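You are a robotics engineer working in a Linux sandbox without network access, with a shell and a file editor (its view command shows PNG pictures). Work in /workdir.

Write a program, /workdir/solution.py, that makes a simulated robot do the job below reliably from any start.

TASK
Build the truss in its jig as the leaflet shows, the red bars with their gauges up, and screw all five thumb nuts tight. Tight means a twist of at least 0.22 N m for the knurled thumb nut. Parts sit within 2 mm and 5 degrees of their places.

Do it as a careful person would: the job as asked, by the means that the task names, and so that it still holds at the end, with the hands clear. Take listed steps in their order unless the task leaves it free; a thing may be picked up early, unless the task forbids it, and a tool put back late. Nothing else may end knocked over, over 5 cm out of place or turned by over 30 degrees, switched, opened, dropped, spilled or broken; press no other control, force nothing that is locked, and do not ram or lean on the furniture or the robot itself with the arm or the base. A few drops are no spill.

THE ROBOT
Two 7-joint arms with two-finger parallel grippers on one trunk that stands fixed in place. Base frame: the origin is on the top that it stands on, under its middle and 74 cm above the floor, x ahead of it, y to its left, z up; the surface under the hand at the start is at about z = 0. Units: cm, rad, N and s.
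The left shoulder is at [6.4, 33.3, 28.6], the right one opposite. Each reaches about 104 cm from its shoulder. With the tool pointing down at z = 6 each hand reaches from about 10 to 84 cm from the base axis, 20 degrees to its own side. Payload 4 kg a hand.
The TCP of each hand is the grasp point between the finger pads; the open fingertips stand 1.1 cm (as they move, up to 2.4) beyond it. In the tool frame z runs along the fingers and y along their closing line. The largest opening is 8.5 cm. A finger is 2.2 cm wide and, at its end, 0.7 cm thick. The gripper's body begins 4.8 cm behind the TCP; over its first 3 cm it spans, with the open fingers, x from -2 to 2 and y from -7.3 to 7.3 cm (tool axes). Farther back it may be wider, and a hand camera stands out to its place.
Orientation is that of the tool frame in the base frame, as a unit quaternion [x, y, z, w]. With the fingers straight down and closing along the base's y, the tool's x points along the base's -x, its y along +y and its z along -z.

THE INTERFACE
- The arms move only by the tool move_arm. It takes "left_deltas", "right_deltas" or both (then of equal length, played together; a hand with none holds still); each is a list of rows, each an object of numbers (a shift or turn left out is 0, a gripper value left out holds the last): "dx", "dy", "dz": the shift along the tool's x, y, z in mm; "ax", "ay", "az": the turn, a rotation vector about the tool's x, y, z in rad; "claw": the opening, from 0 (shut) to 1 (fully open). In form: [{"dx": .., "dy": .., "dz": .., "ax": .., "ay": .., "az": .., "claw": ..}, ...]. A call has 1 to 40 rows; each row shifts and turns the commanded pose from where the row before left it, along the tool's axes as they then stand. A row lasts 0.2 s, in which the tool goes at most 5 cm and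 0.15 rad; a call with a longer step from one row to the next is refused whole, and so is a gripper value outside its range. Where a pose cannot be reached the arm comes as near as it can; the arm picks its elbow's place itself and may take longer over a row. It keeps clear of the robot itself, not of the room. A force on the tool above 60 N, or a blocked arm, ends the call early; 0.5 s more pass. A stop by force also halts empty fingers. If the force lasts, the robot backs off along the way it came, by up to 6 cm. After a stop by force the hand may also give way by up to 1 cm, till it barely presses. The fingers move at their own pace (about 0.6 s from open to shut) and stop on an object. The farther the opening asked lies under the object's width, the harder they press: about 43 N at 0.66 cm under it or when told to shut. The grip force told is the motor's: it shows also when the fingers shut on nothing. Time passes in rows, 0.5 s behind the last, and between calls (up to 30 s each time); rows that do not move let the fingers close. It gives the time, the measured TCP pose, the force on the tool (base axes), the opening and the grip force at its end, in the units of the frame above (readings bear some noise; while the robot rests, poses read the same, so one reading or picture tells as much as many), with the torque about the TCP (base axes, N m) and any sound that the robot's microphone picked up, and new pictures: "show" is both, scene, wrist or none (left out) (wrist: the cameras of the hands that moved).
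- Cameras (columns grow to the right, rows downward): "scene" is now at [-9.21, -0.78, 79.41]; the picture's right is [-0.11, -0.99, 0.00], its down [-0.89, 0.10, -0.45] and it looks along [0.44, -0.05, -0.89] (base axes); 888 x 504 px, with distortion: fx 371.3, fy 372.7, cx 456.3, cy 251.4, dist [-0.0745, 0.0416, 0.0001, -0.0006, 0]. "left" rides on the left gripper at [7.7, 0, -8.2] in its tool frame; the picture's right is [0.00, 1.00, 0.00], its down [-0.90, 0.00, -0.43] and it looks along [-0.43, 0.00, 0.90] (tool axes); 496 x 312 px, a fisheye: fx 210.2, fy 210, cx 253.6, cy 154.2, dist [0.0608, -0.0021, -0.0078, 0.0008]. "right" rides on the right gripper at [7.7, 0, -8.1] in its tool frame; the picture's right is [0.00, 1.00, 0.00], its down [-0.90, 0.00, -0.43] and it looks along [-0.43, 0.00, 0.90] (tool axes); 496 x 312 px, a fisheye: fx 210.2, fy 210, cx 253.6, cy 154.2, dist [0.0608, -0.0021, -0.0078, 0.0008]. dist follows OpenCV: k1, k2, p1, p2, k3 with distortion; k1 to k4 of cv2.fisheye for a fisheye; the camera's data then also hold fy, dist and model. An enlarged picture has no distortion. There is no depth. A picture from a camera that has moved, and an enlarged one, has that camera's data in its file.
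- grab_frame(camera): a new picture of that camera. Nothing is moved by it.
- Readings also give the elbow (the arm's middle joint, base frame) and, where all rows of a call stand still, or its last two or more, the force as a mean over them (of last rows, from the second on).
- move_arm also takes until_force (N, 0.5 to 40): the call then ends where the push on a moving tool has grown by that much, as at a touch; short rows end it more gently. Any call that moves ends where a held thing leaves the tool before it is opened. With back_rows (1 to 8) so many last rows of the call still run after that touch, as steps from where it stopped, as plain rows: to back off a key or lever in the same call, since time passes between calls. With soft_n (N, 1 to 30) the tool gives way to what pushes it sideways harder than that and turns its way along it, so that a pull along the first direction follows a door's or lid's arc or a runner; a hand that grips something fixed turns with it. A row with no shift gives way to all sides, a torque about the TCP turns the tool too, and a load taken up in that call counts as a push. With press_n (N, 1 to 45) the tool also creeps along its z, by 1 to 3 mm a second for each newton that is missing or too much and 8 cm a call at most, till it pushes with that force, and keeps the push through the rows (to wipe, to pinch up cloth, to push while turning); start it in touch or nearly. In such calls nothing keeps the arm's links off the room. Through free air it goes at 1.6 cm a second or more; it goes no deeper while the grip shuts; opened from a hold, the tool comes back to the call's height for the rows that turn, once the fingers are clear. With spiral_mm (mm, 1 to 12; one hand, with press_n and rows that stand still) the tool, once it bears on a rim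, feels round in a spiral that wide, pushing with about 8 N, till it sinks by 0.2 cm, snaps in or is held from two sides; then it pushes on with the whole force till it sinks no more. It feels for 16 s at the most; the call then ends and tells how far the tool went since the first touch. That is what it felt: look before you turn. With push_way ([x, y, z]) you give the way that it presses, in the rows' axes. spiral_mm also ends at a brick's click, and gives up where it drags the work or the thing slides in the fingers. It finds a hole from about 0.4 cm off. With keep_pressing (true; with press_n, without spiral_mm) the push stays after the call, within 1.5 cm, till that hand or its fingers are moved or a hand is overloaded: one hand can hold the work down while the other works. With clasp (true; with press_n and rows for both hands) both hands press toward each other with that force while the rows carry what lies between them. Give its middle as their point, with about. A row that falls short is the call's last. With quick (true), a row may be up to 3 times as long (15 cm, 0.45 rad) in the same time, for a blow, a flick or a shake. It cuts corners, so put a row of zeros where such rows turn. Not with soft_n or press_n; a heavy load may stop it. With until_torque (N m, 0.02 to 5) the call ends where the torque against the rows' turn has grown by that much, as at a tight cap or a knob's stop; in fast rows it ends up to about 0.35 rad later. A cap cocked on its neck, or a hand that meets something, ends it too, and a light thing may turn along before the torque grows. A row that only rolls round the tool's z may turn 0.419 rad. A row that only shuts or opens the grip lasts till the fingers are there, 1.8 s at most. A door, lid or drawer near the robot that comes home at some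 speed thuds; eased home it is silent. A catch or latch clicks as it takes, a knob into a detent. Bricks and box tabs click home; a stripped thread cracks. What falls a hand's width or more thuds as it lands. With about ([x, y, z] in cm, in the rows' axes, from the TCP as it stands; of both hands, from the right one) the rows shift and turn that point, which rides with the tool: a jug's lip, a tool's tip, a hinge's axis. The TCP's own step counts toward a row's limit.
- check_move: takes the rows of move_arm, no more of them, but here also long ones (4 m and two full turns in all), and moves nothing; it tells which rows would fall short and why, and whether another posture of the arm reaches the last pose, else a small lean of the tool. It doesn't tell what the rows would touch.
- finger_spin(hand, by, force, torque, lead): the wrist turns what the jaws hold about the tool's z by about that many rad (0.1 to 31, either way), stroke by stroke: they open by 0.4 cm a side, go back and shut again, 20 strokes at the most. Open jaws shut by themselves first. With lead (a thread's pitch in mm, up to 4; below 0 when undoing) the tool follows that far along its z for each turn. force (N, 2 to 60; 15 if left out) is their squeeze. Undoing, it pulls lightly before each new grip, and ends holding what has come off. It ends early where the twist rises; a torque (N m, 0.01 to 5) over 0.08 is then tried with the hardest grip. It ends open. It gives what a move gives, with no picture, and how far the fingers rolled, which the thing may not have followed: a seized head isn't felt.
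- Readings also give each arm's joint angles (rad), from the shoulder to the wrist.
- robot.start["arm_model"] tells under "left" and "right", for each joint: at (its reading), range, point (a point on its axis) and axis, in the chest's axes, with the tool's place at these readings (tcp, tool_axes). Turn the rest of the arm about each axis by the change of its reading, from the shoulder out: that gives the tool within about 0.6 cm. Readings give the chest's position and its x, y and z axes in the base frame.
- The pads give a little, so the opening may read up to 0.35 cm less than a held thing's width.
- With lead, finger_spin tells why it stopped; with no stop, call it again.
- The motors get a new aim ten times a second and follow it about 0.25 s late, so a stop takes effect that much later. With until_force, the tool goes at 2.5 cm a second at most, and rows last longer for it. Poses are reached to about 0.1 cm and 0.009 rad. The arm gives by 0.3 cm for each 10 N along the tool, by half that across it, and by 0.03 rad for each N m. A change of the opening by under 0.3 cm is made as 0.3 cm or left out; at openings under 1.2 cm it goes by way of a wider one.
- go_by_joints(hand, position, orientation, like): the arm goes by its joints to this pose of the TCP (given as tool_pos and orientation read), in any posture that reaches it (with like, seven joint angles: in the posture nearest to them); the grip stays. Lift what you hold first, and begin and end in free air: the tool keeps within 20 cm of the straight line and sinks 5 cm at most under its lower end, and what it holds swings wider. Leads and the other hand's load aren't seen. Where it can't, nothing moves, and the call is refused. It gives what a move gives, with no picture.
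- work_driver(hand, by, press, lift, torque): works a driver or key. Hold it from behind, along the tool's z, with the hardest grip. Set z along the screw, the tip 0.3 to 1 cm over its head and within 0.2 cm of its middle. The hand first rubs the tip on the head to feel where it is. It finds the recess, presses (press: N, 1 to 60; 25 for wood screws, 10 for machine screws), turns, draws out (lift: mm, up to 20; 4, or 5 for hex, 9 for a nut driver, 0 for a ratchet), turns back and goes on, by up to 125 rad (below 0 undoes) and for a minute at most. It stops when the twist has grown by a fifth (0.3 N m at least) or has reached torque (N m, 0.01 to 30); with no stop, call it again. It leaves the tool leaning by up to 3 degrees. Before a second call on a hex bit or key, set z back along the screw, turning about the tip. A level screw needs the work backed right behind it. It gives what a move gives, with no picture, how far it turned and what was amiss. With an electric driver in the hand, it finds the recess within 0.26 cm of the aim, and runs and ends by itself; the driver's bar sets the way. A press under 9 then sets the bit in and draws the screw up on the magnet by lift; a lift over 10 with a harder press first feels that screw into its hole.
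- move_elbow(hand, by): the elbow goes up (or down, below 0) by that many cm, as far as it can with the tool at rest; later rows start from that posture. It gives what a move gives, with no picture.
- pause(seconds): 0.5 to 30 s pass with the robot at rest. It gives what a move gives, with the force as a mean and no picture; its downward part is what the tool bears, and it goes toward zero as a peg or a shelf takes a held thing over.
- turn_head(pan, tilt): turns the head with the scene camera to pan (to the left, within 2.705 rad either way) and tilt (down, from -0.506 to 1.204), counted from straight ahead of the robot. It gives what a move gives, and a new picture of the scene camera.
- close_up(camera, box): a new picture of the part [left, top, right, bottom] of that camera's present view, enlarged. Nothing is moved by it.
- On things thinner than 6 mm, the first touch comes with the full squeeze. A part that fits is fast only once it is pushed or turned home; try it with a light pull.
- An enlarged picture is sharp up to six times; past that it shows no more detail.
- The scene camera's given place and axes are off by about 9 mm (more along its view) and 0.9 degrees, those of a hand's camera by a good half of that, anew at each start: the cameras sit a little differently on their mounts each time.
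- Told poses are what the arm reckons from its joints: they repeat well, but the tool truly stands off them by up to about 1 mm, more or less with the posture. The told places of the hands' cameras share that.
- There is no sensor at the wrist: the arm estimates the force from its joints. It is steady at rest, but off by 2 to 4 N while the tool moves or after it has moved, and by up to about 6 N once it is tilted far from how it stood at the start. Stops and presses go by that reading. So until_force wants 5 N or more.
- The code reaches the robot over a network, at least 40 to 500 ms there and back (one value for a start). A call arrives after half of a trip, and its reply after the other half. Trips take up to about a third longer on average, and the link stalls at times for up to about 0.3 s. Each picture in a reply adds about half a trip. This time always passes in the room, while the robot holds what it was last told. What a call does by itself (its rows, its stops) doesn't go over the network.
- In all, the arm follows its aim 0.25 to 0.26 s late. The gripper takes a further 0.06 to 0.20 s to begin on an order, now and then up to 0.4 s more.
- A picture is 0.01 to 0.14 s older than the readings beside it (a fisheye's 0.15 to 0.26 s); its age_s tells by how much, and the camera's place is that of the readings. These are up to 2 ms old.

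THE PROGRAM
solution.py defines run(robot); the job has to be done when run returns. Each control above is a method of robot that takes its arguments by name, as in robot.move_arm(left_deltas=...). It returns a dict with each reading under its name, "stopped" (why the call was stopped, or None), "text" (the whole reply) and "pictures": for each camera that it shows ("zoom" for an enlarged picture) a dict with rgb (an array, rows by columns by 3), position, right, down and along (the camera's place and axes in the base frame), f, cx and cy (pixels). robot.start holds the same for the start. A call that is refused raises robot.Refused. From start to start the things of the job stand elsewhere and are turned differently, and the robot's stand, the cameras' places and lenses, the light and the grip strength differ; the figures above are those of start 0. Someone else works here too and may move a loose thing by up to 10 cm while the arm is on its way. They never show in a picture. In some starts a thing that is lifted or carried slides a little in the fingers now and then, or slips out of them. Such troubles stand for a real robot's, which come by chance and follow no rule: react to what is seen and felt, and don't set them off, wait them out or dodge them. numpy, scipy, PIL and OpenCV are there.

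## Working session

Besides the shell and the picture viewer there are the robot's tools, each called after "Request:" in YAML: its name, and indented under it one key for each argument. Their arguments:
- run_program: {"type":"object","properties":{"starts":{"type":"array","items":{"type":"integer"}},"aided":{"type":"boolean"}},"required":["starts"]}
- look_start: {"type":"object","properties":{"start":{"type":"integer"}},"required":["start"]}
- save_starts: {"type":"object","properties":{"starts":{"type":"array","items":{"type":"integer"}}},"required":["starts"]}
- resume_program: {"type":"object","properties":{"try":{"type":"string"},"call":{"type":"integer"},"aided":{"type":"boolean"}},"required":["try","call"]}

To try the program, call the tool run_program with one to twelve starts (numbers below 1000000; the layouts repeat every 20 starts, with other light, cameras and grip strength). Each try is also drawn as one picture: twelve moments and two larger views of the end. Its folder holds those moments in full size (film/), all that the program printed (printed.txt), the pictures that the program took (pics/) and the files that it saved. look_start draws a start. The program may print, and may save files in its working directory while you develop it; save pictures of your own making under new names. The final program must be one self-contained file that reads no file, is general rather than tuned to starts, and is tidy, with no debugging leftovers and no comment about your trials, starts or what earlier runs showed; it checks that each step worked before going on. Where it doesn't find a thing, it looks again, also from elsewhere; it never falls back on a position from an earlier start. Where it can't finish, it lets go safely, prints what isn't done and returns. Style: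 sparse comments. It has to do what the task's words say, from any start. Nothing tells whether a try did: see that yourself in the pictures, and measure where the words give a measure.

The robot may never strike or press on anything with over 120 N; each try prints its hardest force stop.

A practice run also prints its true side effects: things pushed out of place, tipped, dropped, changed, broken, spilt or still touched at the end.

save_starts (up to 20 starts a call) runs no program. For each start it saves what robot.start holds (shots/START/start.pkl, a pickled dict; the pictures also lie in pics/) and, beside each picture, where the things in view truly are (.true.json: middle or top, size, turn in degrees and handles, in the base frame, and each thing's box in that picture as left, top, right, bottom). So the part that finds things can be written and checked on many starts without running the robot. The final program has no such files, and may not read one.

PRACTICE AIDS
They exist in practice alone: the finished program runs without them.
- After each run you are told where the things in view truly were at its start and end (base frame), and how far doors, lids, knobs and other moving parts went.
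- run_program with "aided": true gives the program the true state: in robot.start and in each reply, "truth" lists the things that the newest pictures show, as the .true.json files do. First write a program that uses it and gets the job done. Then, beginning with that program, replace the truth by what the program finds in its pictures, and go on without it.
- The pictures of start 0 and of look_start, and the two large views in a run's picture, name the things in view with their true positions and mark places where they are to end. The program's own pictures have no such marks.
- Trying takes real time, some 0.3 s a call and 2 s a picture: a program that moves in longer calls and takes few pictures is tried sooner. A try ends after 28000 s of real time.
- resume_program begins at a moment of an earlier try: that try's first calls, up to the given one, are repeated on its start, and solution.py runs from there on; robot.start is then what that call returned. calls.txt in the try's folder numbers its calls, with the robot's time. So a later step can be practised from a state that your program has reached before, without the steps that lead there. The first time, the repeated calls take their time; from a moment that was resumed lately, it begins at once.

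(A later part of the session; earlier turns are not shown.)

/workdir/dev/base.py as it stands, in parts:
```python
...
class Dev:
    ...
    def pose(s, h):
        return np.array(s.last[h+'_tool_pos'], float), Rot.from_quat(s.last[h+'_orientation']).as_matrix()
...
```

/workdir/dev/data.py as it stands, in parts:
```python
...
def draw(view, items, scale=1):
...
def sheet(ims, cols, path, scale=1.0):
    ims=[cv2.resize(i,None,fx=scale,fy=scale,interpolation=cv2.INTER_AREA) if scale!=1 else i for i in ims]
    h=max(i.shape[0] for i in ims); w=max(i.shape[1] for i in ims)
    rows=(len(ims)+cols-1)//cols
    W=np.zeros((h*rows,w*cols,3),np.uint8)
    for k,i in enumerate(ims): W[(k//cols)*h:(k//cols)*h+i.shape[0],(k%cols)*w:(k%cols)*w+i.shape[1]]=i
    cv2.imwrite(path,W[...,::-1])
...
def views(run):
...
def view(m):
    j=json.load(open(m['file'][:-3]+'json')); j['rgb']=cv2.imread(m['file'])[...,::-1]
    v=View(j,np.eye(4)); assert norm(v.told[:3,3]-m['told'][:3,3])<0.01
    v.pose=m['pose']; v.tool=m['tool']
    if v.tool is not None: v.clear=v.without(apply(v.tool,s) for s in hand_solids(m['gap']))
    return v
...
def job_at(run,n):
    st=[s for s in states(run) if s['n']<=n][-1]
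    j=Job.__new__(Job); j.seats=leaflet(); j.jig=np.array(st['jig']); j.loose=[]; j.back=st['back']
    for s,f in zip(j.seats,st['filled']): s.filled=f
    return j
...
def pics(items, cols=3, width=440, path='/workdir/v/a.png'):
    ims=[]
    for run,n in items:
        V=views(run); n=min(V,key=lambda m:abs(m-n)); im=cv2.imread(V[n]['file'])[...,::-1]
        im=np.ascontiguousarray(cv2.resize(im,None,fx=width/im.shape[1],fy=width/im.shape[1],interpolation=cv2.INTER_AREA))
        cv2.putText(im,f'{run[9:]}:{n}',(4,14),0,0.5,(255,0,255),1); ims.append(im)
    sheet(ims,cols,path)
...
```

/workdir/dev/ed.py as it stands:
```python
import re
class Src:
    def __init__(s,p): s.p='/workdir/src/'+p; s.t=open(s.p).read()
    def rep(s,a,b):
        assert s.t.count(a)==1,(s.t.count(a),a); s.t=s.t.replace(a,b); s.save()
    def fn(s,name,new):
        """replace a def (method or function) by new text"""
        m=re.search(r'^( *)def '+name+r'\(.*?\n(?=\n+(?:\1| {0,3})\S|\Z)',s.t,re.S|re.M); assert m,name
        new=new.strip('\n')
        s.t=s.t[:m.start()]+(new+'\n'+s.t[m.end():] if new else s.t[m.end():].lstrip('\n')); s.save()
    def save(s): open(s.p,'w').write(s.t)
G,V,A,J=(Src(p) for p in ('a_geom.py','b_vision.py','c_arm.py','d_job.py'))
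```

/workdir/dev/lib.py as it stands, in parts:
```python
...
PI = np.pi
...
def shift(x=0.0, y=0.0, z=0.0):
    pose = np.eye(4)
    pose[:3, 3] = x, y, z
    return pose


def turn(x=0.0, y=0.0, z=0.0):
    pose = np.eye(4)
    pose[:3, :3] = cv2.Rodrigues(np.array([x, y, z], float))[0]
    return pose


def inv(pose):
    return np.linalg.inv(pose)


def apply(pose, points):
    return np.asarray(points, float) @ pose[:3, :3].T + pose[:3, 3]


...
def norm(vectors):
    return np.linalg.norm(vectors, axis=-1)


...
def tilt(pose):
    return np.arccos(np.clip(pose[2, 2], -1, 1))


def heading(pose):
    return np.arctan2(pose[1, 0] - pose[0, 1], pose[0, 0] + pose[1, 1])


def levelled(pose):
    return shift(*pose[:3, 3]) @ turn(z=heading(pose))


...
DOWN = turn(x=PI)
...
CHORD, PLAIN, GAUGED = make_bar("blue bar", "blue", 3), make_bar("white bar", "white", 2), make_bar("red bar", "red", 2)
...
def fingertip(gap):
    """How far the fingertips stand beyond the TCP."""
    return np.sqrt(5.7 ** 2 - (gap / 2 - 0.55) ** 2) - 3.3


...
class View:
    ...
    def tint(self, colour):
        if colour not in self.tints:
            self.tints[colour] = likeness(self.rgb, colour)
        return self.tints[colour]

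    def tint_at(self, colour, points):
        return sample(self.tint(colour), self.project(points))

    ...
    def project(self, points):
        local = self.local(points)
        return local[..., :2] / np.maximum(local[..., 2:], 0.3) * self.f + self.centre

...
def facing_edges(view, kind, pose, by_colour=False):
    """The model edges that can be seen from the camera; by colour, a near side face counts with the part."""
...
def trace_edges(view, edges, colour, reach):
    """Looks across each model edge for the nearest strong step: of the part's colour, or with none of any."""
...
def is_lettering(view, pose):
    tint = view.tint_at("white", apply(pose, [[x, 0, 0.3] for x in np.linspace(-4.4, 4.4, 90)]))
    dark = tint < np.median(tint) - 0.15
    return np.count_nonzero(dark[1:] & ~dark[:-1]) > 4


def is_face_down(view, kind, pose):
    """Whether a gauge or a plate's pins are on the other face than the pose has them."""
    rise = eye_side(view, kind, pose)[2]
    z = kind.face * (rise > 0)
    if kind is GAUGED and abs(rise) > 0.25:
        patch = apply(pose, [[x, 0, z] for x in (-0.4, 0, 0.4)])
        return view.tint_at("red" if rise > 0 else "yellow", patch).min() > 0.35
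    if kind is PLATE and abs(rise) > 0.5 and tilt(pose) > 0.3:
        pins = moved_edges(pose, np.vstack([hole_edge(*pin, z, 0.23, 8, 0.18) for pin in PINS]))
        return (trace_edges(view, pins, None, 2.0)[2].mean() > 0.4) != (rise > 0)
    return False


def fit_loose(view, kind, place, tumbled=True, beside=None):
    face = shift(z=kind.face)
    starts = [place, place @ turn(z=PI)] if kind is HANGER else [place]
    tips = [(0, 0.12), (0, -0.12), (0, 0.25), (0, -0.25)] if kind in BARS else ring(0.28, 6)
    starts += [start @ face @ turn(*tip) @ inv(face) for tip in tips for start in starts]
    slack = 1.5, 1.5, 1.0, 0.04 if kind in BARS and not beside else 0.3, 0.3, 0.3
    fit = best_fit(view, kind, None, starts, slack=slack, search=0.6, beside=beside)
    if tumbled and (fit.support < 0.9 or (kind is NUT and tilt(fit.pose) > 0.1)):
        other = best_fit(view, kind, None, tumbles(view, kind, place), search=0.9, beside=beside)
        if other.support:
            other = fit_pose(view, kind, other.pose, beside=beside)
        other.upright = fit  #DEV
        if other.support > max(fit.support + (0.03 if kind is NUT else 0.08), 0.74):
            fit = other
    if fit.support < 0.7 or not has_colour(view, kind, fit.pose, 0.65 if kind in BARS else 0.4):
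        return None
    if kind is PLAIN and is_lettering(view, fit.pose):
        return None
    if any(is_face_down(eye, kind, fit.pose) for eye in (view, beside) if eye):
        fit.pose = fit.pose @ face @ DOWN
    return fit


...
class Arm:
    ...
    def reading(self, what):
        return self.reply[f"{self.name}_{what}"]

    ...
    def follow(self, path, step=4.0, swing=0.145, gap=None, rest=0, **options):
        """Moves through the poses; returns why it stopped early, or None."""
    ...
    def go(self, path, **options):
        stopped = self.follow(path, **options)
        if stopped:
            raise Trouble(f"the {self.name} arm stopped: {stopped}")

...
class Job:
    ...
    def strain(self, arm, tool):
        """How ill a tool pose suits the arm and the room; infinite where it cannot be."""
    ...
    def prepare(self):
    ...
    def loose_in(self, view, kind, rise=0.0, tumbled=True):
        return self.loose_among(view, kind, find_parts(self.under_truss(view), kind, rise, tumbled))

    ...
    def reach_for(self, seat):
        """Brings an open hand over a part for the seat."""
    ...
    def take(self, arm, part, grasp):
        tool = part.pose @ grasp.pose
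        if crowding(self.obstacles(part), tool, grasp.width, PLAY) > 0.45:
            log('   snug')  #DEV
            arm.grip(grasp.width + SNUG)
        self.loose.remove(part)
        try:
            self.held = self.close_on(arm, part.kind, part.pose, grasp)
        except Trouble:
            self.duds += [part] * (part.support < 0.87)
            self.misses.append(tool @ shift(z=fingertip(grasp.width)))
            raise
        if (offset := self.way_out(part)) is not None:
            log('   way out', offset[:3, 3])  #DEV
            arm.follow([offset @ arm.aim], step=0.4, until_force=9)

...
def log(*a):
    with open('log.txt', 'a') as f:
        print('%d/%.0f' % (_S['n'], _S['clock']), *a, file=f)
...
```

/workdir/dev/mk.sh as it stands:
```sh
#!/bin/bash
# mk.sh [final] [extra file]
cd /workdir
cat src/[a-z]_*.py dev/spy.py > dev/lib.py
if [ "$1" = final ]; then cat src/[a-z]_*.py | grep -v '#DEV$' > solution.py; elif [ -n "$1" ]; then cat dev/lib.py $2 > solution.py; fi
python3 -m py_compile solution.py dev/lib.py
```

```bash
cd /workdir && awk '$2=="seat"{s=$3} s>=13' runs/017_start215/log.txt | grep -v " jig \| plate \| pre \| low " | awk -F/ '$1>470 && $1<760' | cut -c1-150 | head -120
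```

```text
475/1247    sight 0.93 1.0 0.03 0.07 [ 0.    -0.03   0.074] 0.002 free 0.86 0.1 of 13
479/1304    spin right the twist at the wrist rose to the torque asked for 9.861 5 [0.024 0.108 0.04 ] roll 1.5 -2.64 [1.367, 0.595, 0.653, 2.136, -0.
484/1309    sight 0.9 1.0 0.05 0.09 [-0.    -0.048  0.09 ] 0.0 free 0.87 0.1 of 13
484/1309 seat 14 thumb nut
484/1309   options 167 [(0.51, 'left', 0.0, 0.0), (0.55, 'left', 0.0, 0.0), (0.55, 'left', 0.0, 0.0)]
488/1321    look 1.0 [ 26.506 -24.562   0.902] [ 0.036 -0.042  0.095] [ 0.004  0.005 -0.   ] 0.002
488/1321    level [ 26.507 -24.564   0.904]
491/1326   grip left 2.79 19.3 [-0.062  0.099  0.218] [-0.1, 0.8, 2.7] [1.326, 0.984, 0.209, 1.18, -0.211, 1.0, -0.042]
494/1330    hold 0.96 0.7 [ 0.095 -0.016 -0.218] [-0.    -0.001 -0.   ] gap 2.79 free 0.96 -0.007
496/1336    stop stopped in row 9 (left hand): touch []
496/1336    nut height 0.64
497/1341    started [-0.065  0.013  0.555] [0.3, -1.6, 1.9]
499/1343 seat 14 thumb nut
502/1346    sight 1.0 1.0 0.01 0.59 [0.001 0.011 0.592] 0.002 free 1.0 0.61 of 14
506/1417    spin left None 15.708 6 [ 0.051  0.027 -0.302] roll 1.5 -1.64 [0.41, 0.572, -0.583, 2.189, 0.616, 0.559, 1.028]
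511/1421    sight 0.93 1.0 0.01 0.35 [-0.006  0.003  0.35 ] 0.003 free 0.93 0.36 of 14
515/1493    spin left None 15.708 6 [ 0.052  0.047 -0.289] roll 1.5 -1.64 [0.36, 0.592, -0.651, 2.204, 0.71, 0.557, 0.927]
520/1497    sight 0.95 1.0 0.01 0.11 [-0.009  0.001  0.104] 0.002 free 0.95 0.11 of 14
524/1527    spin left the twist at the wrist rose to the torque asked for 4.189 3 [0.034 0.059 0.024] roll 1.5 2.83 [0.079, 0.841, -1.138, 2.192, 1.07
530/1540    sight 0.95 1.0 0.03 0.12 [0.017 0.023 0.12 ] 0.002 free 0.95 0.12 of 14
530/1540 seat 15 thumb nut
530/1540   options 85 [(0.76, 'left', 0.0, 0.0), (0.79, 'left', 0.0, 0.0), (1.26, 'left', 0.0, 0.0)]
533/1544    look 1.0 [ 18.503 -27.125   0.906] [ 0.034 -0.011  0.118] [-0.007  0.004 -0.   ] 0.006
533/1544    level [ 18.487 -27.124   0.885]
536/1549   grip left 2.79 20.3 [0.014 0.046 0.079] [-0.6, 0.8, 1.2] [1.363, 0.986, -0.002, 1.162, 0.002, 0.993, -1.36]
539/1555    hold 0.87 0.72 [ 0.108 -0.018 -0.142] [ 0.    -0.001  0.   ] gap 2.79 free 0.87 -0.012
541/1561    stop stopped in row 11 (left hand): touch []
541/1561    nut height 0.5
542/1568    started [0.037 0.001 0.455] [-1.8, -2.4, 4.8]
544/1571 seat 15 thumb nut
547/1573    sight 0.97 1.0 0.02 0.64 [-0.008  0.019  0.644] 0.001 free 0.8 0.63 of 15
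551/1644    spin left None 15.708 6 [ 0.017  0.    -0.129] roll 1.5 -1.63 [-0.017, 0.473, -0.66, 2.45, 0.778, 0.421, 0.801]
556/1648    sight 0.97 1.0 0.02 0.42 [-0.018 -0.014  0.423] 0.002 free 0.97 0.43 of 15
560/1720    spin left None 15.708 6 [ 0.026  0.041 -0.177] roll 1.5 -1.63 [-0.014, 0.485, -0.653, 2.452, 0.794, 0.414, 0.791]
565/1724    sight 0.87 1.0 0.02 0.17 [-0.017 -0.012  0.167] 0.002 free 0.95 0.19 of 15
569/1754    spin left the twist at the wrist rose to the torque asked for 3.875 3 [0.09  0.033 0.027] roll 1.5 3.02 [-0.307, 0.703, -1.119, 2.45, 1.14
575/1766    sight 0.86 1.0 0.02 0.02 [ 0.011 -0.011 -0.014] 0.001 free 0.89 0.04 of 15
575/1766 seat 16 thumb nut
575/1766   options 108 [(1.31, 'left', 0.0, 0.0), (1.35, 'left', 0.0, 0.0), (1.37, 'left', 0.0, 0.0)]
578/1772    look 1.0 [ 26.491 -33.045   0.885] [-0.023  0.008  0.177] [ 0.011  0.007 -0.   ] 0.004
578/1772    level [ 26.493 -33.051   0.885]
581/1777   grip left 2.79 19.3 [ 0.082 -0.063 -0.051] [-0.2, 0.8, 1.4] [1.166, 1.222, -0.374, 0.668, 0.367, 1.29, -0.365]
584/1782    hold 0.93 0.7 [ 0.009 -0.019 -0.007] [ 0.    -0.001 -0.   ] gap 2.79 free 0.96 -0.008
586/1788    stop stopped in row 12 (left hand): touch []
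586/1788    nut height 0.45
587/1794    started [-0.053  0.     0.4  ] [-1.9, 3.6, 4.2]
589/1797 seat 16 thumb nut
592/1800    sight 0.93 1.0 0.01 0.57 [-0.014  0.002  0.573] 0.0 free 0.93 0.58 of 16
596/1870    spin left None 15.708 6 [-0.007  0.03  -0.146] roll 1.5 -1.62 [0.684, 0.623, -0.768, 2.199, 0.805, 0.616, 0.813]
601/1875    sight 0.9 1.0 0.0 0.33 [-0.003 -0.002  0.329] 0.001 free 0.9 0.34 of 16
605/1945    spin left None 15.708 6 [ 0.105  0.044 -0.317] roll 1.5 -1.65 [0.698, 0.63, -0.738, 2.192, 0.782, 0.606, 0.86]
610/1950    sight 0.93 1.0 0.0 0.09 [0.001 0.005 0.086] 0.001 free 0.93 0.08 of 16
614/1985    spin left the twist at the wrist rose to the torque asked for 3.002 4 [ 0.04   0.047 -0.018] roll 1.5 -1.22 [0.74, 0.6, -0.67, 2.199, 0.72
619/1990    sight 0.9 1.0 0.01 0.02 [-0.008  0.006  0.019] 0.001 free 0.92 0.02 of 16
619/1990 seat 17 thumb nut
619/1990   options 47 [(3.53, 'left', 0.42, 1.46), (3.54, 'left', 0.51, 1.67), (3.56, 'left', 0.34, 1.25)]
622/1994    look 1.0 [ 23.586 -38.453   0.586] [ 0.136 -0.151 -0.083] [-0.007  0.004 -0.   ] 0.219
625/2001   grip left 2.65 21.4 [ 0.062  0.017 -0.1  ] [0.3, -1.3, 0.3] [1.148, 1.185, -0.468, 0.812, 0.433, 1.018, 0.131]
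627/2003    stop stopped in row 9 (left hand): the held thing left the tool []
627/2003 TROUBLE the thumb nut has left the fingers
633/2011   found thumb nut [ 20.411 -25.466   0.762] 0.0 1.0
633/2011 seat 17 thumb nut
633/2011   options 119 [(2.08, 'left', 0.09, 0.61), (2.08, 'left', 0.09, 0.61), (2.16, 'left', 0.09, 0.61)]
636/2022    look 1.0 [ 20.468 -25.485   0.882] [ 0.057 -0.019  0.121] [0.005 0.001 0.   ] 0.003
636/2022    level [ 20.469 -25.489   0.884]
639/2027   grip left 2.79 19.5 [ 0.003 -0.022  0.013] [-0.6, 0.4, 1.3] [1.084, 0.974, -0.497, 1.332, 0.564, 0.892, -0.681]
642/2034    stop stopped in row 13 (left hand): touch []
642/2034    set down [16.841 -5.394  1.471] 0.0
644/2036 seat 17 thumb nut
644/2036   options 221 [(0.38, 'right', 0.0, 0.0), (0.42, 'right', 0.0, 0.0), (0.45, 'right', 0.0, 0.0)]
644/2036   straighten [1.066, -0.248, 1.658, 1.836, 0.26, 1.295, -0.283]
650/2054    look 1.0 [16.967 -5.347  1.509] [0.126 0.047 0.039] [-0.001 -0.003 -0.   ] 0.003
650/2054    level [16.963 -5.357  1.493]
653/2059   grip right 2.65 21.8 [-0.006  0.021 -0.073] [0.0, -0.7, -0.1] [0.885, 0.548, -0.4, 2.32, 0.588, 0.372, -0.588]
655/2061    stop stopped in row 7 (right hand): the held thing left the tool []
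655/2061 TROUBLE the right arm stopped: stopped in row 7 (right hand): the held thing left the tool; the commanded pose is now the measured one
661/2070   found thumb nut [17.633  0.244  3.769] 2.01 0.76
670/2093 seat 17 thumb nut
675/2106 TROUBLE a thumb nut is not where it was seen
678/2114 seat 17 thumb nut
698/2152   found thumb nut [17.458  1.1    4.802] 0.04 0.88
698/2152   options 234 [(1.96, 'right', 0.09, 0.61), (1.98, 'right', 0.0, 0.0), (2.06, 'left', 0.09, 0.61)]
698/2152   straighten [-1.759, -0.318, -1.733, 2.091, -0.365, 1.028, 0.511]
704/2167 TROUBLE a thumb nut is not where it was seen
707/2175 seat 17 thumb nut
721/2205   found thumb nut [14.762  1.003  3.955] 2.88 0.81
724/2210    look 1.0 [17.332  1.273  4.933] [2.57  0.27  0.977] [ 1.082  2.668 -0.   ] 0.004
724/2210    level [17.339  1.246  4.878]
724/2210   options 224 [(0.23, 'right', 0.0, 0.0), (0.3, 'right', 0.0, 0.0), (0.38, 'right', 0.0, 0.0)]
728/2216 TROUBLE a thumb nut is not where it was seen
731/2223 seat 17 thumb nut
754/2268   found thumb nut [ 20.224 -43.537   2.875] 2.0 0.75
758/2275 TROUBLE a thumb nut is not where it was seen
```

```bash
cd /workdir/dev && python3 -c "
from data import *
r='017_start215'
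pics([(r,650),(r,660),(r,664),(r,674),(r,703),(r,724),(r,727),(r,728)],4,330)"
```

```text
(no output)
```

View /workdir/v/a.png

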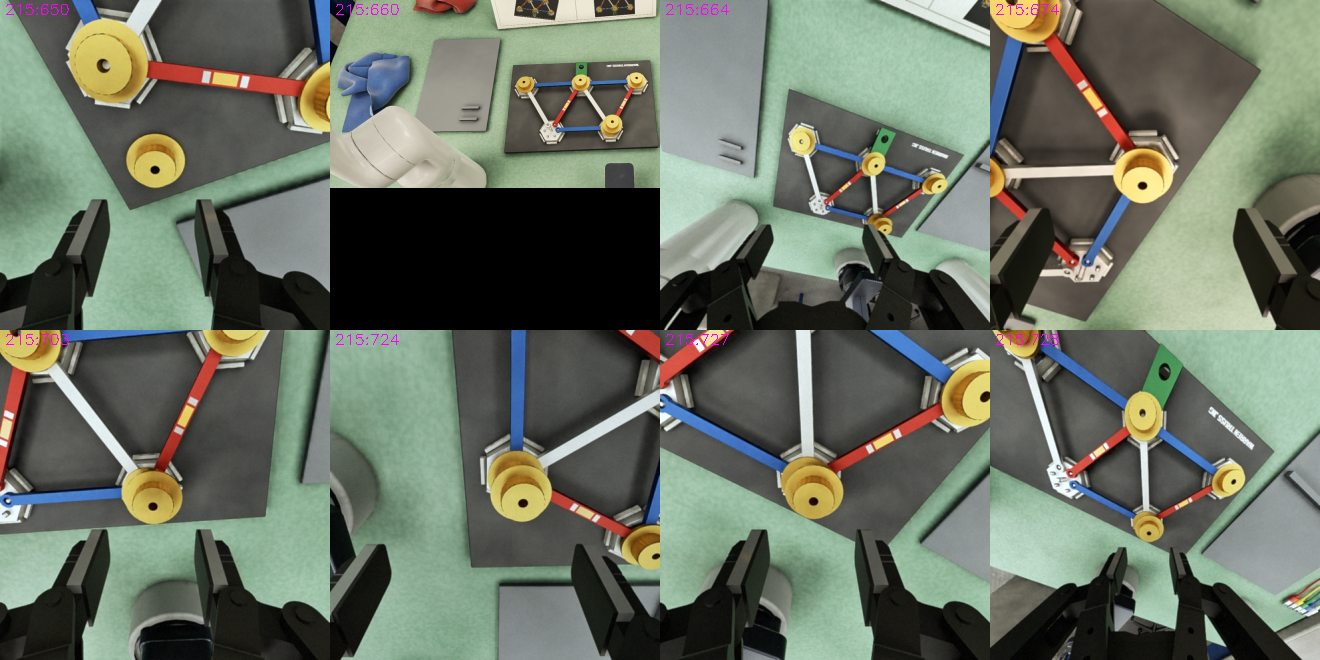

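```bash
cd /workdir && for d in runs/01[47]_start*; do echo -n "${d##*start}: "; awk '$2=="seat"{s=$3} $2=="grip"&&s>=13{printf "%s ",$4} /left the tool/&&$2=="stop"{printf "DROP(s%s,row %s) ",s,$6}' $d/log.txt; echo; done; tail -22 runs/017_start208/log.txt | cut -c1-170; grep -B7 -A6 "beside a nut" runs/017_start218/log.txt | cut -c1-170; cd dev;  python3 -c "
from data import *
r='017_start208'
V=sorted(views(r)); pics([(r,n) for n in V[-3:]],3,400)"
```

```text
34: DROP(s3,row 4) DROP(s6,row 15) 
37: 2.8 2.8 2.8 2.6 2.63 
41: 2.72 2.82 2.85 2.82 2.62 2.82 
42: 2.85 2.74 2.81 2.81 2.63 2.59 
44: 2.64 2.79 2.64 2.79 2.84 
46: 2.76 2.59 1.85 2.64 2.64 2.81 2.64 
47: DROP(s3,row 13) DROP(s7,row 18) 
48: 2.79 2.79 2.79 2.79 2.64 
49: 2.83 2.64 2.6 2.79 2.64 
50: 2.81 2.81 2.63 2.84 2.77 2.81 DROP(s17,row 5) 
202: 2.85 2.8 2.8 2.8 2.64 
206: 2.76 2.81 2.81 2.81 2.81 2.59 
207: 2.81 2.81 2.62 2.81 2.81 2.85 2.85 
208: DROP(s9,row 13) 
209: 2.83 2.79 2.6 2.79 2.79 
211: 2.8 DROP(s13,row 4) 2.63 2.8 2.63 2.83 DROP(s16,row 5) 2.63 2.63 
212: DROP(s4,row 4) 2.81 2.77 2.81 2.84 DROP(s16,row 12) 2.84 2.63 
213: 2.65 2.75 2.65 2.65 2.65 2.65 
215: DROP(s0,row 4) DROP(s1,row 12) 2.86 2.79 2.79 2.79 2.65 DROP(s17,row 9) 2.79 2.65 DROP(s17,row 7) 
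216: 2.59 2.85 2.85 2.59 2.77 2.63 
218: DROP(s4,row 8) 2.64 2.64 2.76 2.72 2.72 
219: 2.8 2.63 2.83 2.8 2.63 
217/331    plate 1 1.0 0.39 [ 0.004 -0.024  0.001] -0.003
217/331    sight 0.82 1.0 0.07 0.03 [-0.051 -0.044 -0.02 ] 0.003 free 0.83 0.06 of 8
217/331 seat 9 white bar
217/331   options 60 [(0.26, 'right', 0.0, 0.0), (0.91, 'right', 0.09, 0.61), (1.25, 'right', 0.17, 0.82)]
220/335    look 0.93 [ 37.537 -34.654   1.804] [0.001 0.073 0.142] [ 0.001 -0.005  0.001] 0.005
220/335    level [ 37.538 -34.651   1.806]
223/339   grip right 0.88 40.8 [-0.008 -0.031  0.026] [0.3, 0.8, 1.9] [0.152, 0.545, 0.272, 2.288, -0.41, 0.351, 0.463]
225/342    stop stopped in row 13 (right hand): the held thing left the tool []
225/342 TROUBLE the right arm stopped: stopped in row 13 (right hand): the held thing left the tool; the commanded pose is now the measured one
230/348   found white bar [33.023 -9.898  1.324] 0.03 1.0
230/348   found white bar [43.266 -4.976  6.391] 1.42 0.77
231/348   found white bar [ 39.784 -21.46    2.357] 1.03 0.93
231/348   found white bar [ 33.936 -21.713   2.172] 1.12 0.92
231/348   found white bar [ 32.744 -23.293   4.201] 1.09 0.91
231/348   found white bar [ 38.613 -23.353   4.124] 1.02 0.92
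231/348   found white bar [ 39.755 -18.167   4.599] 1.46 0.9
231/348 seat 9 white bar
231/348   options 233 [(5.32, 'right', 0.34, 3.09), (5.96, 'left', 0.34, 3.09), (6.01, 'left', 0.34, 3.09)]
234/359    look 1.0 [ 33.83  -10.015   0.034] [ 0.807 -0.117 -1.29 ] [-0.006 -0.046  0.007] 0.019
234/359    level [ 33.846 -10.013   0.015]
234/359    snug
237/364    stop stopped in row 7 (right hand): touch []
128/208 TROUBLE the left arm stopped: stopped in row 8 (left hand): the held thing left the tool; the commanded pose is now the measured one
136/214    jig 0.94 0.2 [0.011 0.111 0.056] [-0.003  0.001  0.   ]
136/214    sight 0.92 1.0 0.04 0.01 [ 0.022  0.027 -0.013] 0.003 free 0.88 0.15 of 4
139/218 seat 4 gusset plate
142/230    jig 1.0 0.17 [-0.03  -0.021  0.062] [-0.003  0.004  0.   ]
142/230    sight 0.9 1.0 0.05 0.01 [ 0.02   0.016 -0.01 ] 0.005 free 0.86 0.13 of 4
145/234    stop stopped in row 5 (left hand): touch []
145/234 TROUBLE the fingers met something beside a nut
149/240   found blue bar [42.743 -9.415  1.332] 0.01 0.98
150/240   found blue bar [ 42.782 -19.659   1.273] 0.01 1.0
150/240   found blue bar [ 42.722 -26.461   1.358] 0.01 0.98
150/240 seat 5 blue bar
150/240   options 198 [(0.58, 'right', 0.0, 0.0), (0.78, 'left', 0.0, 0.0), (1.06, 'right', 0.09, 0.61)]
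153/250    look 0.91 [42.619 -9.375  1.925] [-0.124  0.04   0.593] [ 0.005 -0.002  0.   ] 0.011
```

View /workdir/v/a.png

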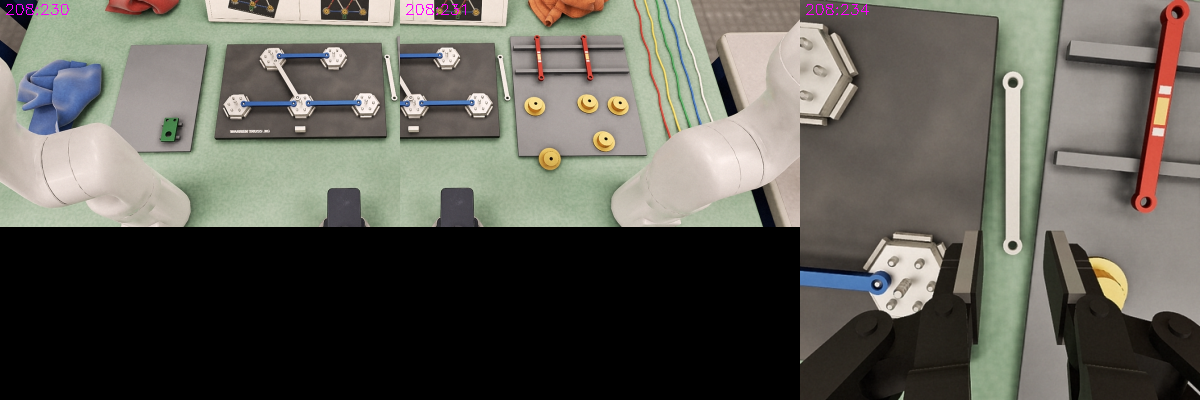

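```bash
cd /workdir/dev && cat resume.py spy.py; sed -n 228,240p ../runs/017_start208/calls.txt | cut -c1-100
```

```text
# resume.py RUN N [extra.py] -> builds solution.py that goes on from the state dumped at call N
import sys,pickle,os,json,subprocess
run,n=sys.argv[1],int(sys.argv[2]); d='/workdir/runs/'+run; st=None
if os.path.exists(d+'/states.pkl'):
    with open(d+'/states.pkl','rb') as f:
        while True:
            try: s=pickle.load(f)
            except EOFError: break
            if s['n']<=n: st=s
else: st=pickle.load(open(d+'/state.pkl','rb'))
open('/workdir/dev/x_res.py','w').write(f'''

_ST={st!r}
_S['n']={n}
_init=Job.__init__
def _i(self,robot):
    robot.start=dict(robot.start); robot.start['pictures']=dict(scene=_ST['lens']); _init(self,robot)
Job.__init__=_i
def _prep(self):
    for a,c in zip(self.arms,_ST['corr']): a.correction=np.array(c)
    self.scene_correction=np.array(_ST['scene']); self.jig=np.array(_ST['jig']); self.back=_ST['back']
    for s,f,t in zip(self.seats,_ST['filled'],_ST['tight']): s.filled,s.tight,s.checked,s.lift=f,t,any(_ST['filled'][13:]),0.3*(s.kind is NUT and f and not t)
    self.survey([k for k in KINDS if any(s.kind is k and not s.filled for s in self.seats)])
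Job.prepare=_prep
'''+(open(sys.argv[3]).read() if len(sys.argv)>3 else ''))
subprocess.run(['/workdir/dev/mk.sh','dev','/workdir/dev/x_res.py'])


import pickle as _pickle, time as _time
np.set_printoptions(precision=3, suppress=True, linewidth=250, legacy='1.25')
_S = {'n': 0, 'clock': 0.0}
def log(*a):
    with open('log.txt', 'a') as f:
        print('%d/%.0f' % (_S['n'], _S['clock']), *a, file=f)
def keep(view, arm):
    with open('views.pkl', 'ab') as f:
        _pickle.dump(dict(n=_S['n'], pose=view.pose, told=view.told, tool=view.tool, f=view.f, centre=view.centre, gap=arm and arm.gap), f)
class Spy:
    def __init__(self, robot):
        self._r = robot; self.start = robot.start; self.Refused = robot.Refused
    def __getattr__(self, name):
        def call(**k):
            try:
                r = getattr(self._r, name)(**k)
            except self.Refused as e:
                log('   REFUSED', name, e); raise
            _S['n'] += 1; _S['clock'] = r.get('clock', _S['clock'])
            extra = [l for l in r['text'].splitlines() if any(w in l.lower() for w in ('sound', 'heard', 'microphone', 'thud', 'crack'))]
            if extra: log('   SOUND', extra)
            if name == 'check_move' and 'short' in r['text']: log('   check:', r['text'][:260].replace('\n', '|'))
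            return r
        return call
def dump(job):
    with open('states.pkl', 'ab') as f:
        _pickle.dump(dict(n=_S['n'], corr=[a.correction.tolist() for a in job.arms], scene=job.scene_correction.tolist(), jig=job.jig.tolist(), back=float(job.back),
                          filled=[s.filled for s in job.seats], tight=[s.tight for s in job.seats], lens={k: float(job.lens[k]) for k in ('f', 'cx', 'cy')}), f)
def sabotage(job, seat, grasp): pass
228 344.2 s close_up
229 348.2 s move_arm
230 348.3 s close_up
231 350.9 s close_up
232 355.2 s check_move
233 359.4 s move_arm
234 359.7 s close_up
235 361.2 s move_arm
236 362.2 s move_arm
237 364.2 s move_arm
238 365.1 s move_arm
239 366.5 s move_arm
240 371.1 s move_arm
```

```bash
cd /workdir/dev && cat > x_drag.py <<'E'

def _build(self):
    self.prepare()
    seat=self.seats[9]
    for force,off in ((10,(0,0.5)),(10,(0,-0.5)),(10,(-4,0)),(18,(3,0)),(6,(-2,0))):
        arm,part,grasp=self.reach_for(seat)
        print('part',part.pose[:3,3],round(heading(part.pose),3),round(tilt(part.pose),2))
        tool=min((levelled(part.pose)@shift(z=0.6+fingertip(0))@turn(z=a)@DOWN for a in (0,PI)),key=lambda t:self.strain(arm,t))
        arm.go([shift(z=2.5)@tool],gap=0.0,rest=4)
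        arm.follow([shift(z=0.4)@tool],step=0.45,until_force=9)
        arm.follow([shift(z=-0.8)@tool],step=0.15,until_force=force)
        print(' touch',(arm.tool-tool)[:3,3],arm.reading('force'),arm.gap)
        r=arm.follow([shift(*off)@arm.aim],step=0.3,press_n=force)
        print(' drag',force,off,r,(arm.tool-tool)[:3,3],arm.reading('force'))
        arm.aim=arm.tool
        arm.follow([shift(z=3)@arm.aim],step=1.2)
    arm,part,grasp=self.reach_for(seat)
    print('part',part.pose[:3,3],round(heading(part.pose),3),round(tilt(part.pose),2))
Job.build=_build
E
python3 resume.py 017_start208 231 x_drag.py
```

```text
(no output)
```

Request:
resume_program:
  try: "017_start208"
  call: 231
  aided: true

```text
start 208: the program ran to its end; ended at 379 s after 8 calls; force stops 0; side effects: none; picture: runs/018_start208/film.png
truly, at the start (base frame, cm): truss jig middle [31.0, 8.5, 1.3], turned -90.0 degrees; gusset plate middle [38.5, 42.7, 2.2], turned -90.0 degrees; gusset plate middle [38.1, 32.2, 2.2], turned -29.0 degrees; gusset plate middle [30.0, 42.7, 2.2], turned -90.0 degrees; gusset plate middle [29.0, 35.4, 2.2], turned -41.0 degrees; gusset plate middle [21.5, 42.7, 2.2], turned -90.0 degrees; chord bar middle [37.6, -14.3, 2.1], turned 0.0 degrees; chord bar middle [37.5, -24.5, 2.1], turned 0.0 degrees; chord bar middle [37.5, -31.3, 2.1], turned 0.0 degrees; plain bar middle [37.5, -21.1, 2.1], turned 0.0 degrees; plain bar middle [37.5, -34.7, 2.1], turned 0.0 degrees; gauged bar middle [37.6, -17.7, 2.1], turned 0.0 degrees; gauged bar middle [37.5, -27.9, 2.1], turned 0.0 degrees; load hanger middle [21.7, 34.3, 1.9], turned -90.0 degrees; knurled thumb nut middle [26.6, -16.0, 1.6], turned -90.0 degrees; knurled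 thumb nut middle [27.0, -26.9, 1.6], turned 46.0 degrees
truly, at the end (base frame, cm): truss jig middle [31.0, 8.5, 1.3], turned -90.0 degrees; gusset plate middle [37.8, 15.0, 2.8], turned -150.0 degrees; gusset plate middle [26.6, 21.4, 2.8], turned -151.0 degrees; gusset plate middle [26.6, -4.5, 2.8], turned 150.0 degrees; gusset plate middle [26.6, 8.5, 2.8], turned 150.0 degrees; gusset plate middle [37.9, 1.9, 2.8], turned 91.0 degrees; chord bar middle [26.6, 14.9, 2.9], turned 90.0 degrees; chord bar middle [26.6, 1.9, 2.9], turned 90.0 degrees; chord bar middle [37.8, 8.4, 2.9], turned 90.0 degrees; plain bar middle [32.2, 11.7, 2.9], turned 30.0 degrees; plain bar middle [33.8, -10.1, 0.3], turned 5.0 degrees; gauged bar middle [37.6, -17.7, 2.1], turned 0.0 degrees; gauged bar middle [37.5, -27.9, 2.1], turned 0.0 degrees; load hanger middle [21.7, 34.3, 1.9], turned -90.0 degrees; knurled thumb nut middle [26.6, -16.0, 1.6], turned -90.0 degrees; knurled thumb nut middle [27.0, -26.9, 1.6], turned 46.0 degrees
Giving up: a white bar is not where it was seen.
Not done: 1 x white bar not in its place, 2 x red bar not in its place, 1 x load hanger not in its place, 5 x thumb nut not in its place.
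```

```bash
cd /workdir; cat runs/018_start208/log.txt | cut -c1-150; cd dev; cat > t.py <<'E'
from data import *
run='017_start208'; V=views(run); j=job_at(run,231); ims=[]
for n in (230,231):
    v=view(V[n]); P=[q for r in (0,2) for q in j.loose_in(v,PLAIN,r)]
    for q in P:
        t=v.tint_at('white',apply(q.pose,[[x,0,0.3] for x in np.linspace(-4.4,4.4,30)]))
        print(n,round(q.support,2),q.pose[:3,3],round(tilt(q.pose),2),np.median(t).round(2), np.percentile(v.tint('white'),[50,90,99]).round(2))
    ims.append(draw(v,[(PLAIN,q.pose,(255,0,255)) for q in P],1.0))
sheet(ims[1:],1,'/workdir/v/a.png')
E
python3 t.py
```

```text
232/0   found white bar [33.032 -9.899  1.31 ] 0.03 1.0
232/0   found white bar [43.736 -5.094  5.755] 1.42 0.77
232/0   found white bar [28.738  9.916  3.701] 0.29 0.77
232/0   found load hanger [21.66  34.301  1.752] 0.03 0.96
233/0   found white bar [ 39.812 -21.484   2.316] 1.02 0.93
233/0   found white bar [44.668 -0.809  4.785] 1.46 0.84
233/0   found white bar [ 32.735 -23.294   4.216] 1.09 0.91
233/0   found white bar [ 38.609 -23.338   4.13 ] 1.02 0.92
233/0   found red bar [ 37.713 -27.997   1.442] 0.01 0.9
233/0   found red bar [ 37.799 -17.771   1.388] 0.01 0.92
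233/0   found red bar [ 36.265 -17.146   3.84 ] 0.15 0.94
233/0   found red bar [ 36.307 -27.151   3.695] 0.1 0.98
233/0   found thumb nut [ 18.777 -28.788   0.761] 0.01 1.0
233/0   found thumb nut [ 26.988 -26.826   0.778] 0.0 1.0
233/0   found thumb nut [ 26.522 -15.918   0.833] 0.01 1.0
233/0   found thumb nut [ 26.429 -32.897   0.842] 0.0 1.0
233/0   found thumb nut [ 15.393 -17.796   0.751] 0.3 1.0
233/0   options 238 [(1.65, 'left', 0.09, 0.61), (1.71, 'right', 0.17, 0.82), (1.71, 'right', 0.25, 1.04)]
230 1.0 [33.023 -9.898  1.324] 0.03 5.51 [5.15 5.36 5.48]
230 1.0 [31.998 -9.675  3.131] 0.07 5.51 [5.15 5.36 5.48]
230 0.77 [43.266 -4.976  6.391] 1.42 5.41 [5.15 5.36 5.48]
231 1.0 [33.034 -9.901  1.304] 0.03 5.51 [5.17 5.36 5.51]
231 0.93 [ 39.784 -21.46    2.357] 1.03 5.14 [5.17 5.36 5.51]
231 0.92 [ 33.936 -21.713   2.172] 1.12 5.17 [5.17 5.36 5.51]
231 1.0 [32.003 -9.676  3.121] 0.07 5.51 [5.17 5.36 5.51]
231 0.91 [ 32.744 -23.293   4.201] 1.09 5.17 [5.17 5.36 5.51]
231 0.92 [ 38.613 -23.353   4.124] 1.02 5.14 [5.17 5.36 5.51]
```

View /workdir/v/a.png

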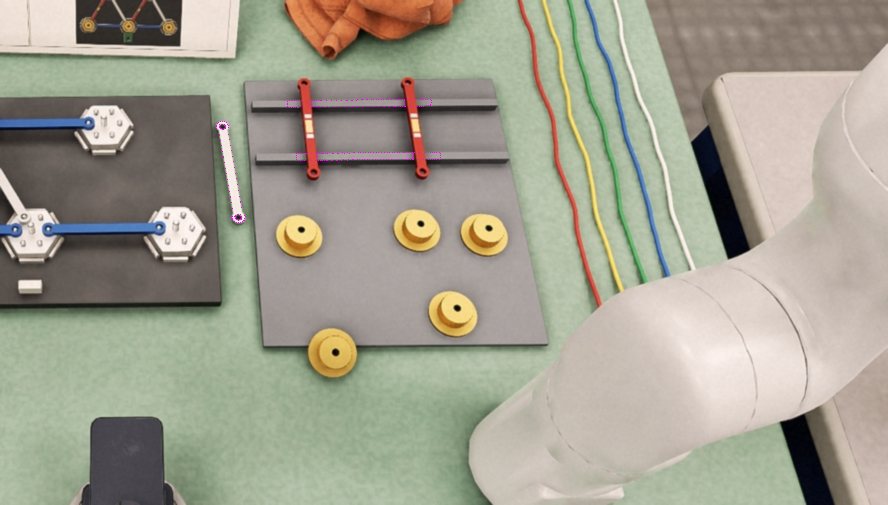

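```bash
cd /workdir/dev && cat > e.py <<'E'
from ed import *
V.rep('''def is_face_down(''','''def runs_on(view, pose):
    """Whether the sides of a supposed bar go on past one of its ends, as a rail's or a lead's do."""
    shares = []
    for way in (1, -1):
        edges = facing_edges(view, PLAIN, pose @ shift(way * 4.2))
        edges = edges[np.abs(way * apply(inv(pose), edges[:, :3])[:, 0] - 7.2) < 1.4]
        targets, _, found = trace_edges(view, edges, None, 2.0)
        shares.append(np.mean(found & (norm(targets - view.project(edges[:, :3])) < 1.5)))
    log('    runs on', np.round(shares, 2), pose[:3, 3]) if max(shares) > 0.5 else None  #DEV
    return max(shares) > 0.7


def is_face_down(''')
V.rep('''    if kind is PLAIN and is_lettering(view, fit.pose):''','''    if kind is PLAIN and (is_lettering(view, fit.pose) or any(runs_on(eye, fit.pose) for eye in (view, beside) if eye)):''')
J.rep('''            self.duds += [part] * (part.support < 0.87)
''','''            if part.support < 0.87:
                self.duds.append(part)
''')
E
python3 e.py; ./mk.sh; sed -i 's/^run=/loud();run=/' t.py; python3 t.py
sed -i 's/    seat=self.seats\[9\]/    seat=self.seats[9]; self.loose=[p for p in self.loose if not p.doubtful]/' x_drag.py; python3 resume.py 017_start208 231 x_drag.py
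```

```text
    runs on [0.62 0.5 ] [32.476 11.775  1.583]
    runs on [0.8 0.5] [46.8   -2.384  1.837]
    runs on [1.   0.36] [43.266 -4.976  6.391]
    runs on [0.6 1. ] [45.375  2.585  4.061]
230 1.0 [33.023 -9.898  1.324] 0.03 5.51 [5.15 5.36 5.48]
230 1.0 [31.998 -9.675  3.131] 0.07 5.51 [5.15 5.36 5.48]
    runs on [1.   0.83] [ 39.784 -21.46    2.357]
    runs on [1.   0.75] [ 33.936 -21.713   2.172]
    runs on [0.75 1.  ] [ 32.744 -23.293   4.201]
    runs on [0.82 1.  ] [ 38.613 -23.353   4.124]
231 1.0 [33.034 -9.901  1.304] 0.03 5.51 [5.17 5.36 5.51]
231 1.0 [32.003 -9.676  3.121] 0.07 5.51 [5.17 5.36 5.51]
```

Request:
resume_program:
  try: "017_start208"
  call: 231
  aided: true

```text
start 208: the program ran to its end; ended at 440 s after 56 calls; force stops 0; side effects: none; picture: runs/019_start208/film.png
truly, at the start (base frame, cm): truss jig middle [31.0, 8.5, 1.3], turned -90.0 degrees; gusset plate middle [38.5, 42.7, 2.2], turned -90.0 degrees; gusset plate middle [38.1, 32.2, 2.2], turned -29.0 degrees; gusset plate middle [30.0, 42.7, 2.2], turned -90.0 degrees; gusset plate middle [29.0, 35.4, 2.2], turned -41.0 degrees; gusset plate middle [21.5, 42.7, 2.2], turned -90.0 degrees; chord bar middle [37.6, -14.3, 2.1], turned 0.0 degrees; chord bar middle [37.5, -24.5, 2.1], turned 0.0 degrees; chord bar middle [37.5, -31.3, 2.1], turned 0.0 degrees; plain bar middle [37.5, -21.1, 2.1], turned 0.0 degrees; plain bar middle [37.5, -34.7, 2.1], turned 0.0 degrees; gauged bar middle [37.6, -17.7, 2.1], turned 0.0 degrees; gauged bar middle [37.5, -27.9, 2.1], turned 0.0 degrees; load hanger middle [21.7, 34.3, 1.9], turned -90.0 degrees; knurled thumb nut middle [26.6, -16.0, 1.6], turned -90.0 degrees; knurled thumb nut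 middle [27.0, -26.9, 1.6], turned 46.0 degrees
truly, at the end (base frame, cm): truss jig middle [31.0, 8.5, 1.3], turned -90.0 degrees; gusset plate middle [37.8, 15.0, 2.8], turned -150.0 degrees; gusset plate middle [26.6, 21.4, 2.8], turned -151.0 degrees; gusset plate middle [26.6, -4.5, 2.8], turned 150.0 degrees; gusset plate middle [26.6, 8.5, 2.8], turned 150.0 degrees; gusset plate middle [37.9, 1.9, 2.8], turned 91.0 degrees; chord bar middle [26.6, 14.9, 2.9], turned 90.0 degrees; chord bar middle [26.6, 1.9, 2.9], turned 90.0 degrees; chord bar middle [37.8, 8.4, 2.9], turned 90.0 degrees; plain bar middle [32.2, 11.7, 2.9], turned 30.0 degrees; plain bar middle [31.3, -9.8, 0.3], turned 6.0 degrees; gauged bar middle [37.6, -17.7, 2.1], turned 0.0 degrees; gauged bar middle [37.5, -27.9, 2.1], turned 0.0 degrees; load hanger middle [21.7, 34.3, 1.9], turned -90.0 degrees; knurled thumb nut middle [26.6, -16.0, 1.6], turned -90.0 degrees; knurled thumb nut middle [27.0, -26.9, 1.6], turned 46.0 degrees
part [ 33.829 -10.031   0.025] 0.095 0.0
 touch [0.101 0.031 0.002] [0.0, 0.6, 1.4] 0.0
 drag 10 (0, 0.5) None [0.111 0.371 0.002] [0.1, -3.7, 10.9]
part [33.812 -9.679  0.017] 0.098 0.0
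 touch [-0.012  0.019  0.009] [0.1, 0.2, 1.3] 0.0
 drag 10 (0, -0.5) None [ 0.078 -0.251  0.009] [-0.4, 3.7, 8.6]
part [ 33.875 -10.015  -0.001] 0.098 0.0
 touch [-0.025 -0.105  0.028] [0.4, 0.8, 0.4] 0.0
 drag 10 (-4, 0) None [-3.695  0.085 -0.012] [4.1, 1.6, 9.3]
part [30.221 -9.86   0.03 ] 0.098 0.0
 touch [-0.081 -0.01  -0.013] [0.5, 0.2, 1.5] 0.0
 drag 18 (3, 0) None [ 2.739  0.1   -0.013] [-6.4, 0.7, 17.6]
part [32.975 -9.783  0.006] 0.099 0.0
 touch [ 0.025 -0.027  0.011] [0.6, 0.6, 0.6] 0.0
 drag 6 (-2, 0) None [-1.795  0.033  0.021] [4.0, -0.1, 7.1]
part [31.355 -9.734  0.029] 0.099 0.0
Not done: 1 x white bar not in its place, 2 x red bar not in its place, 1 x load hanger not in its place, 5 x thumb nut not in its place.
```

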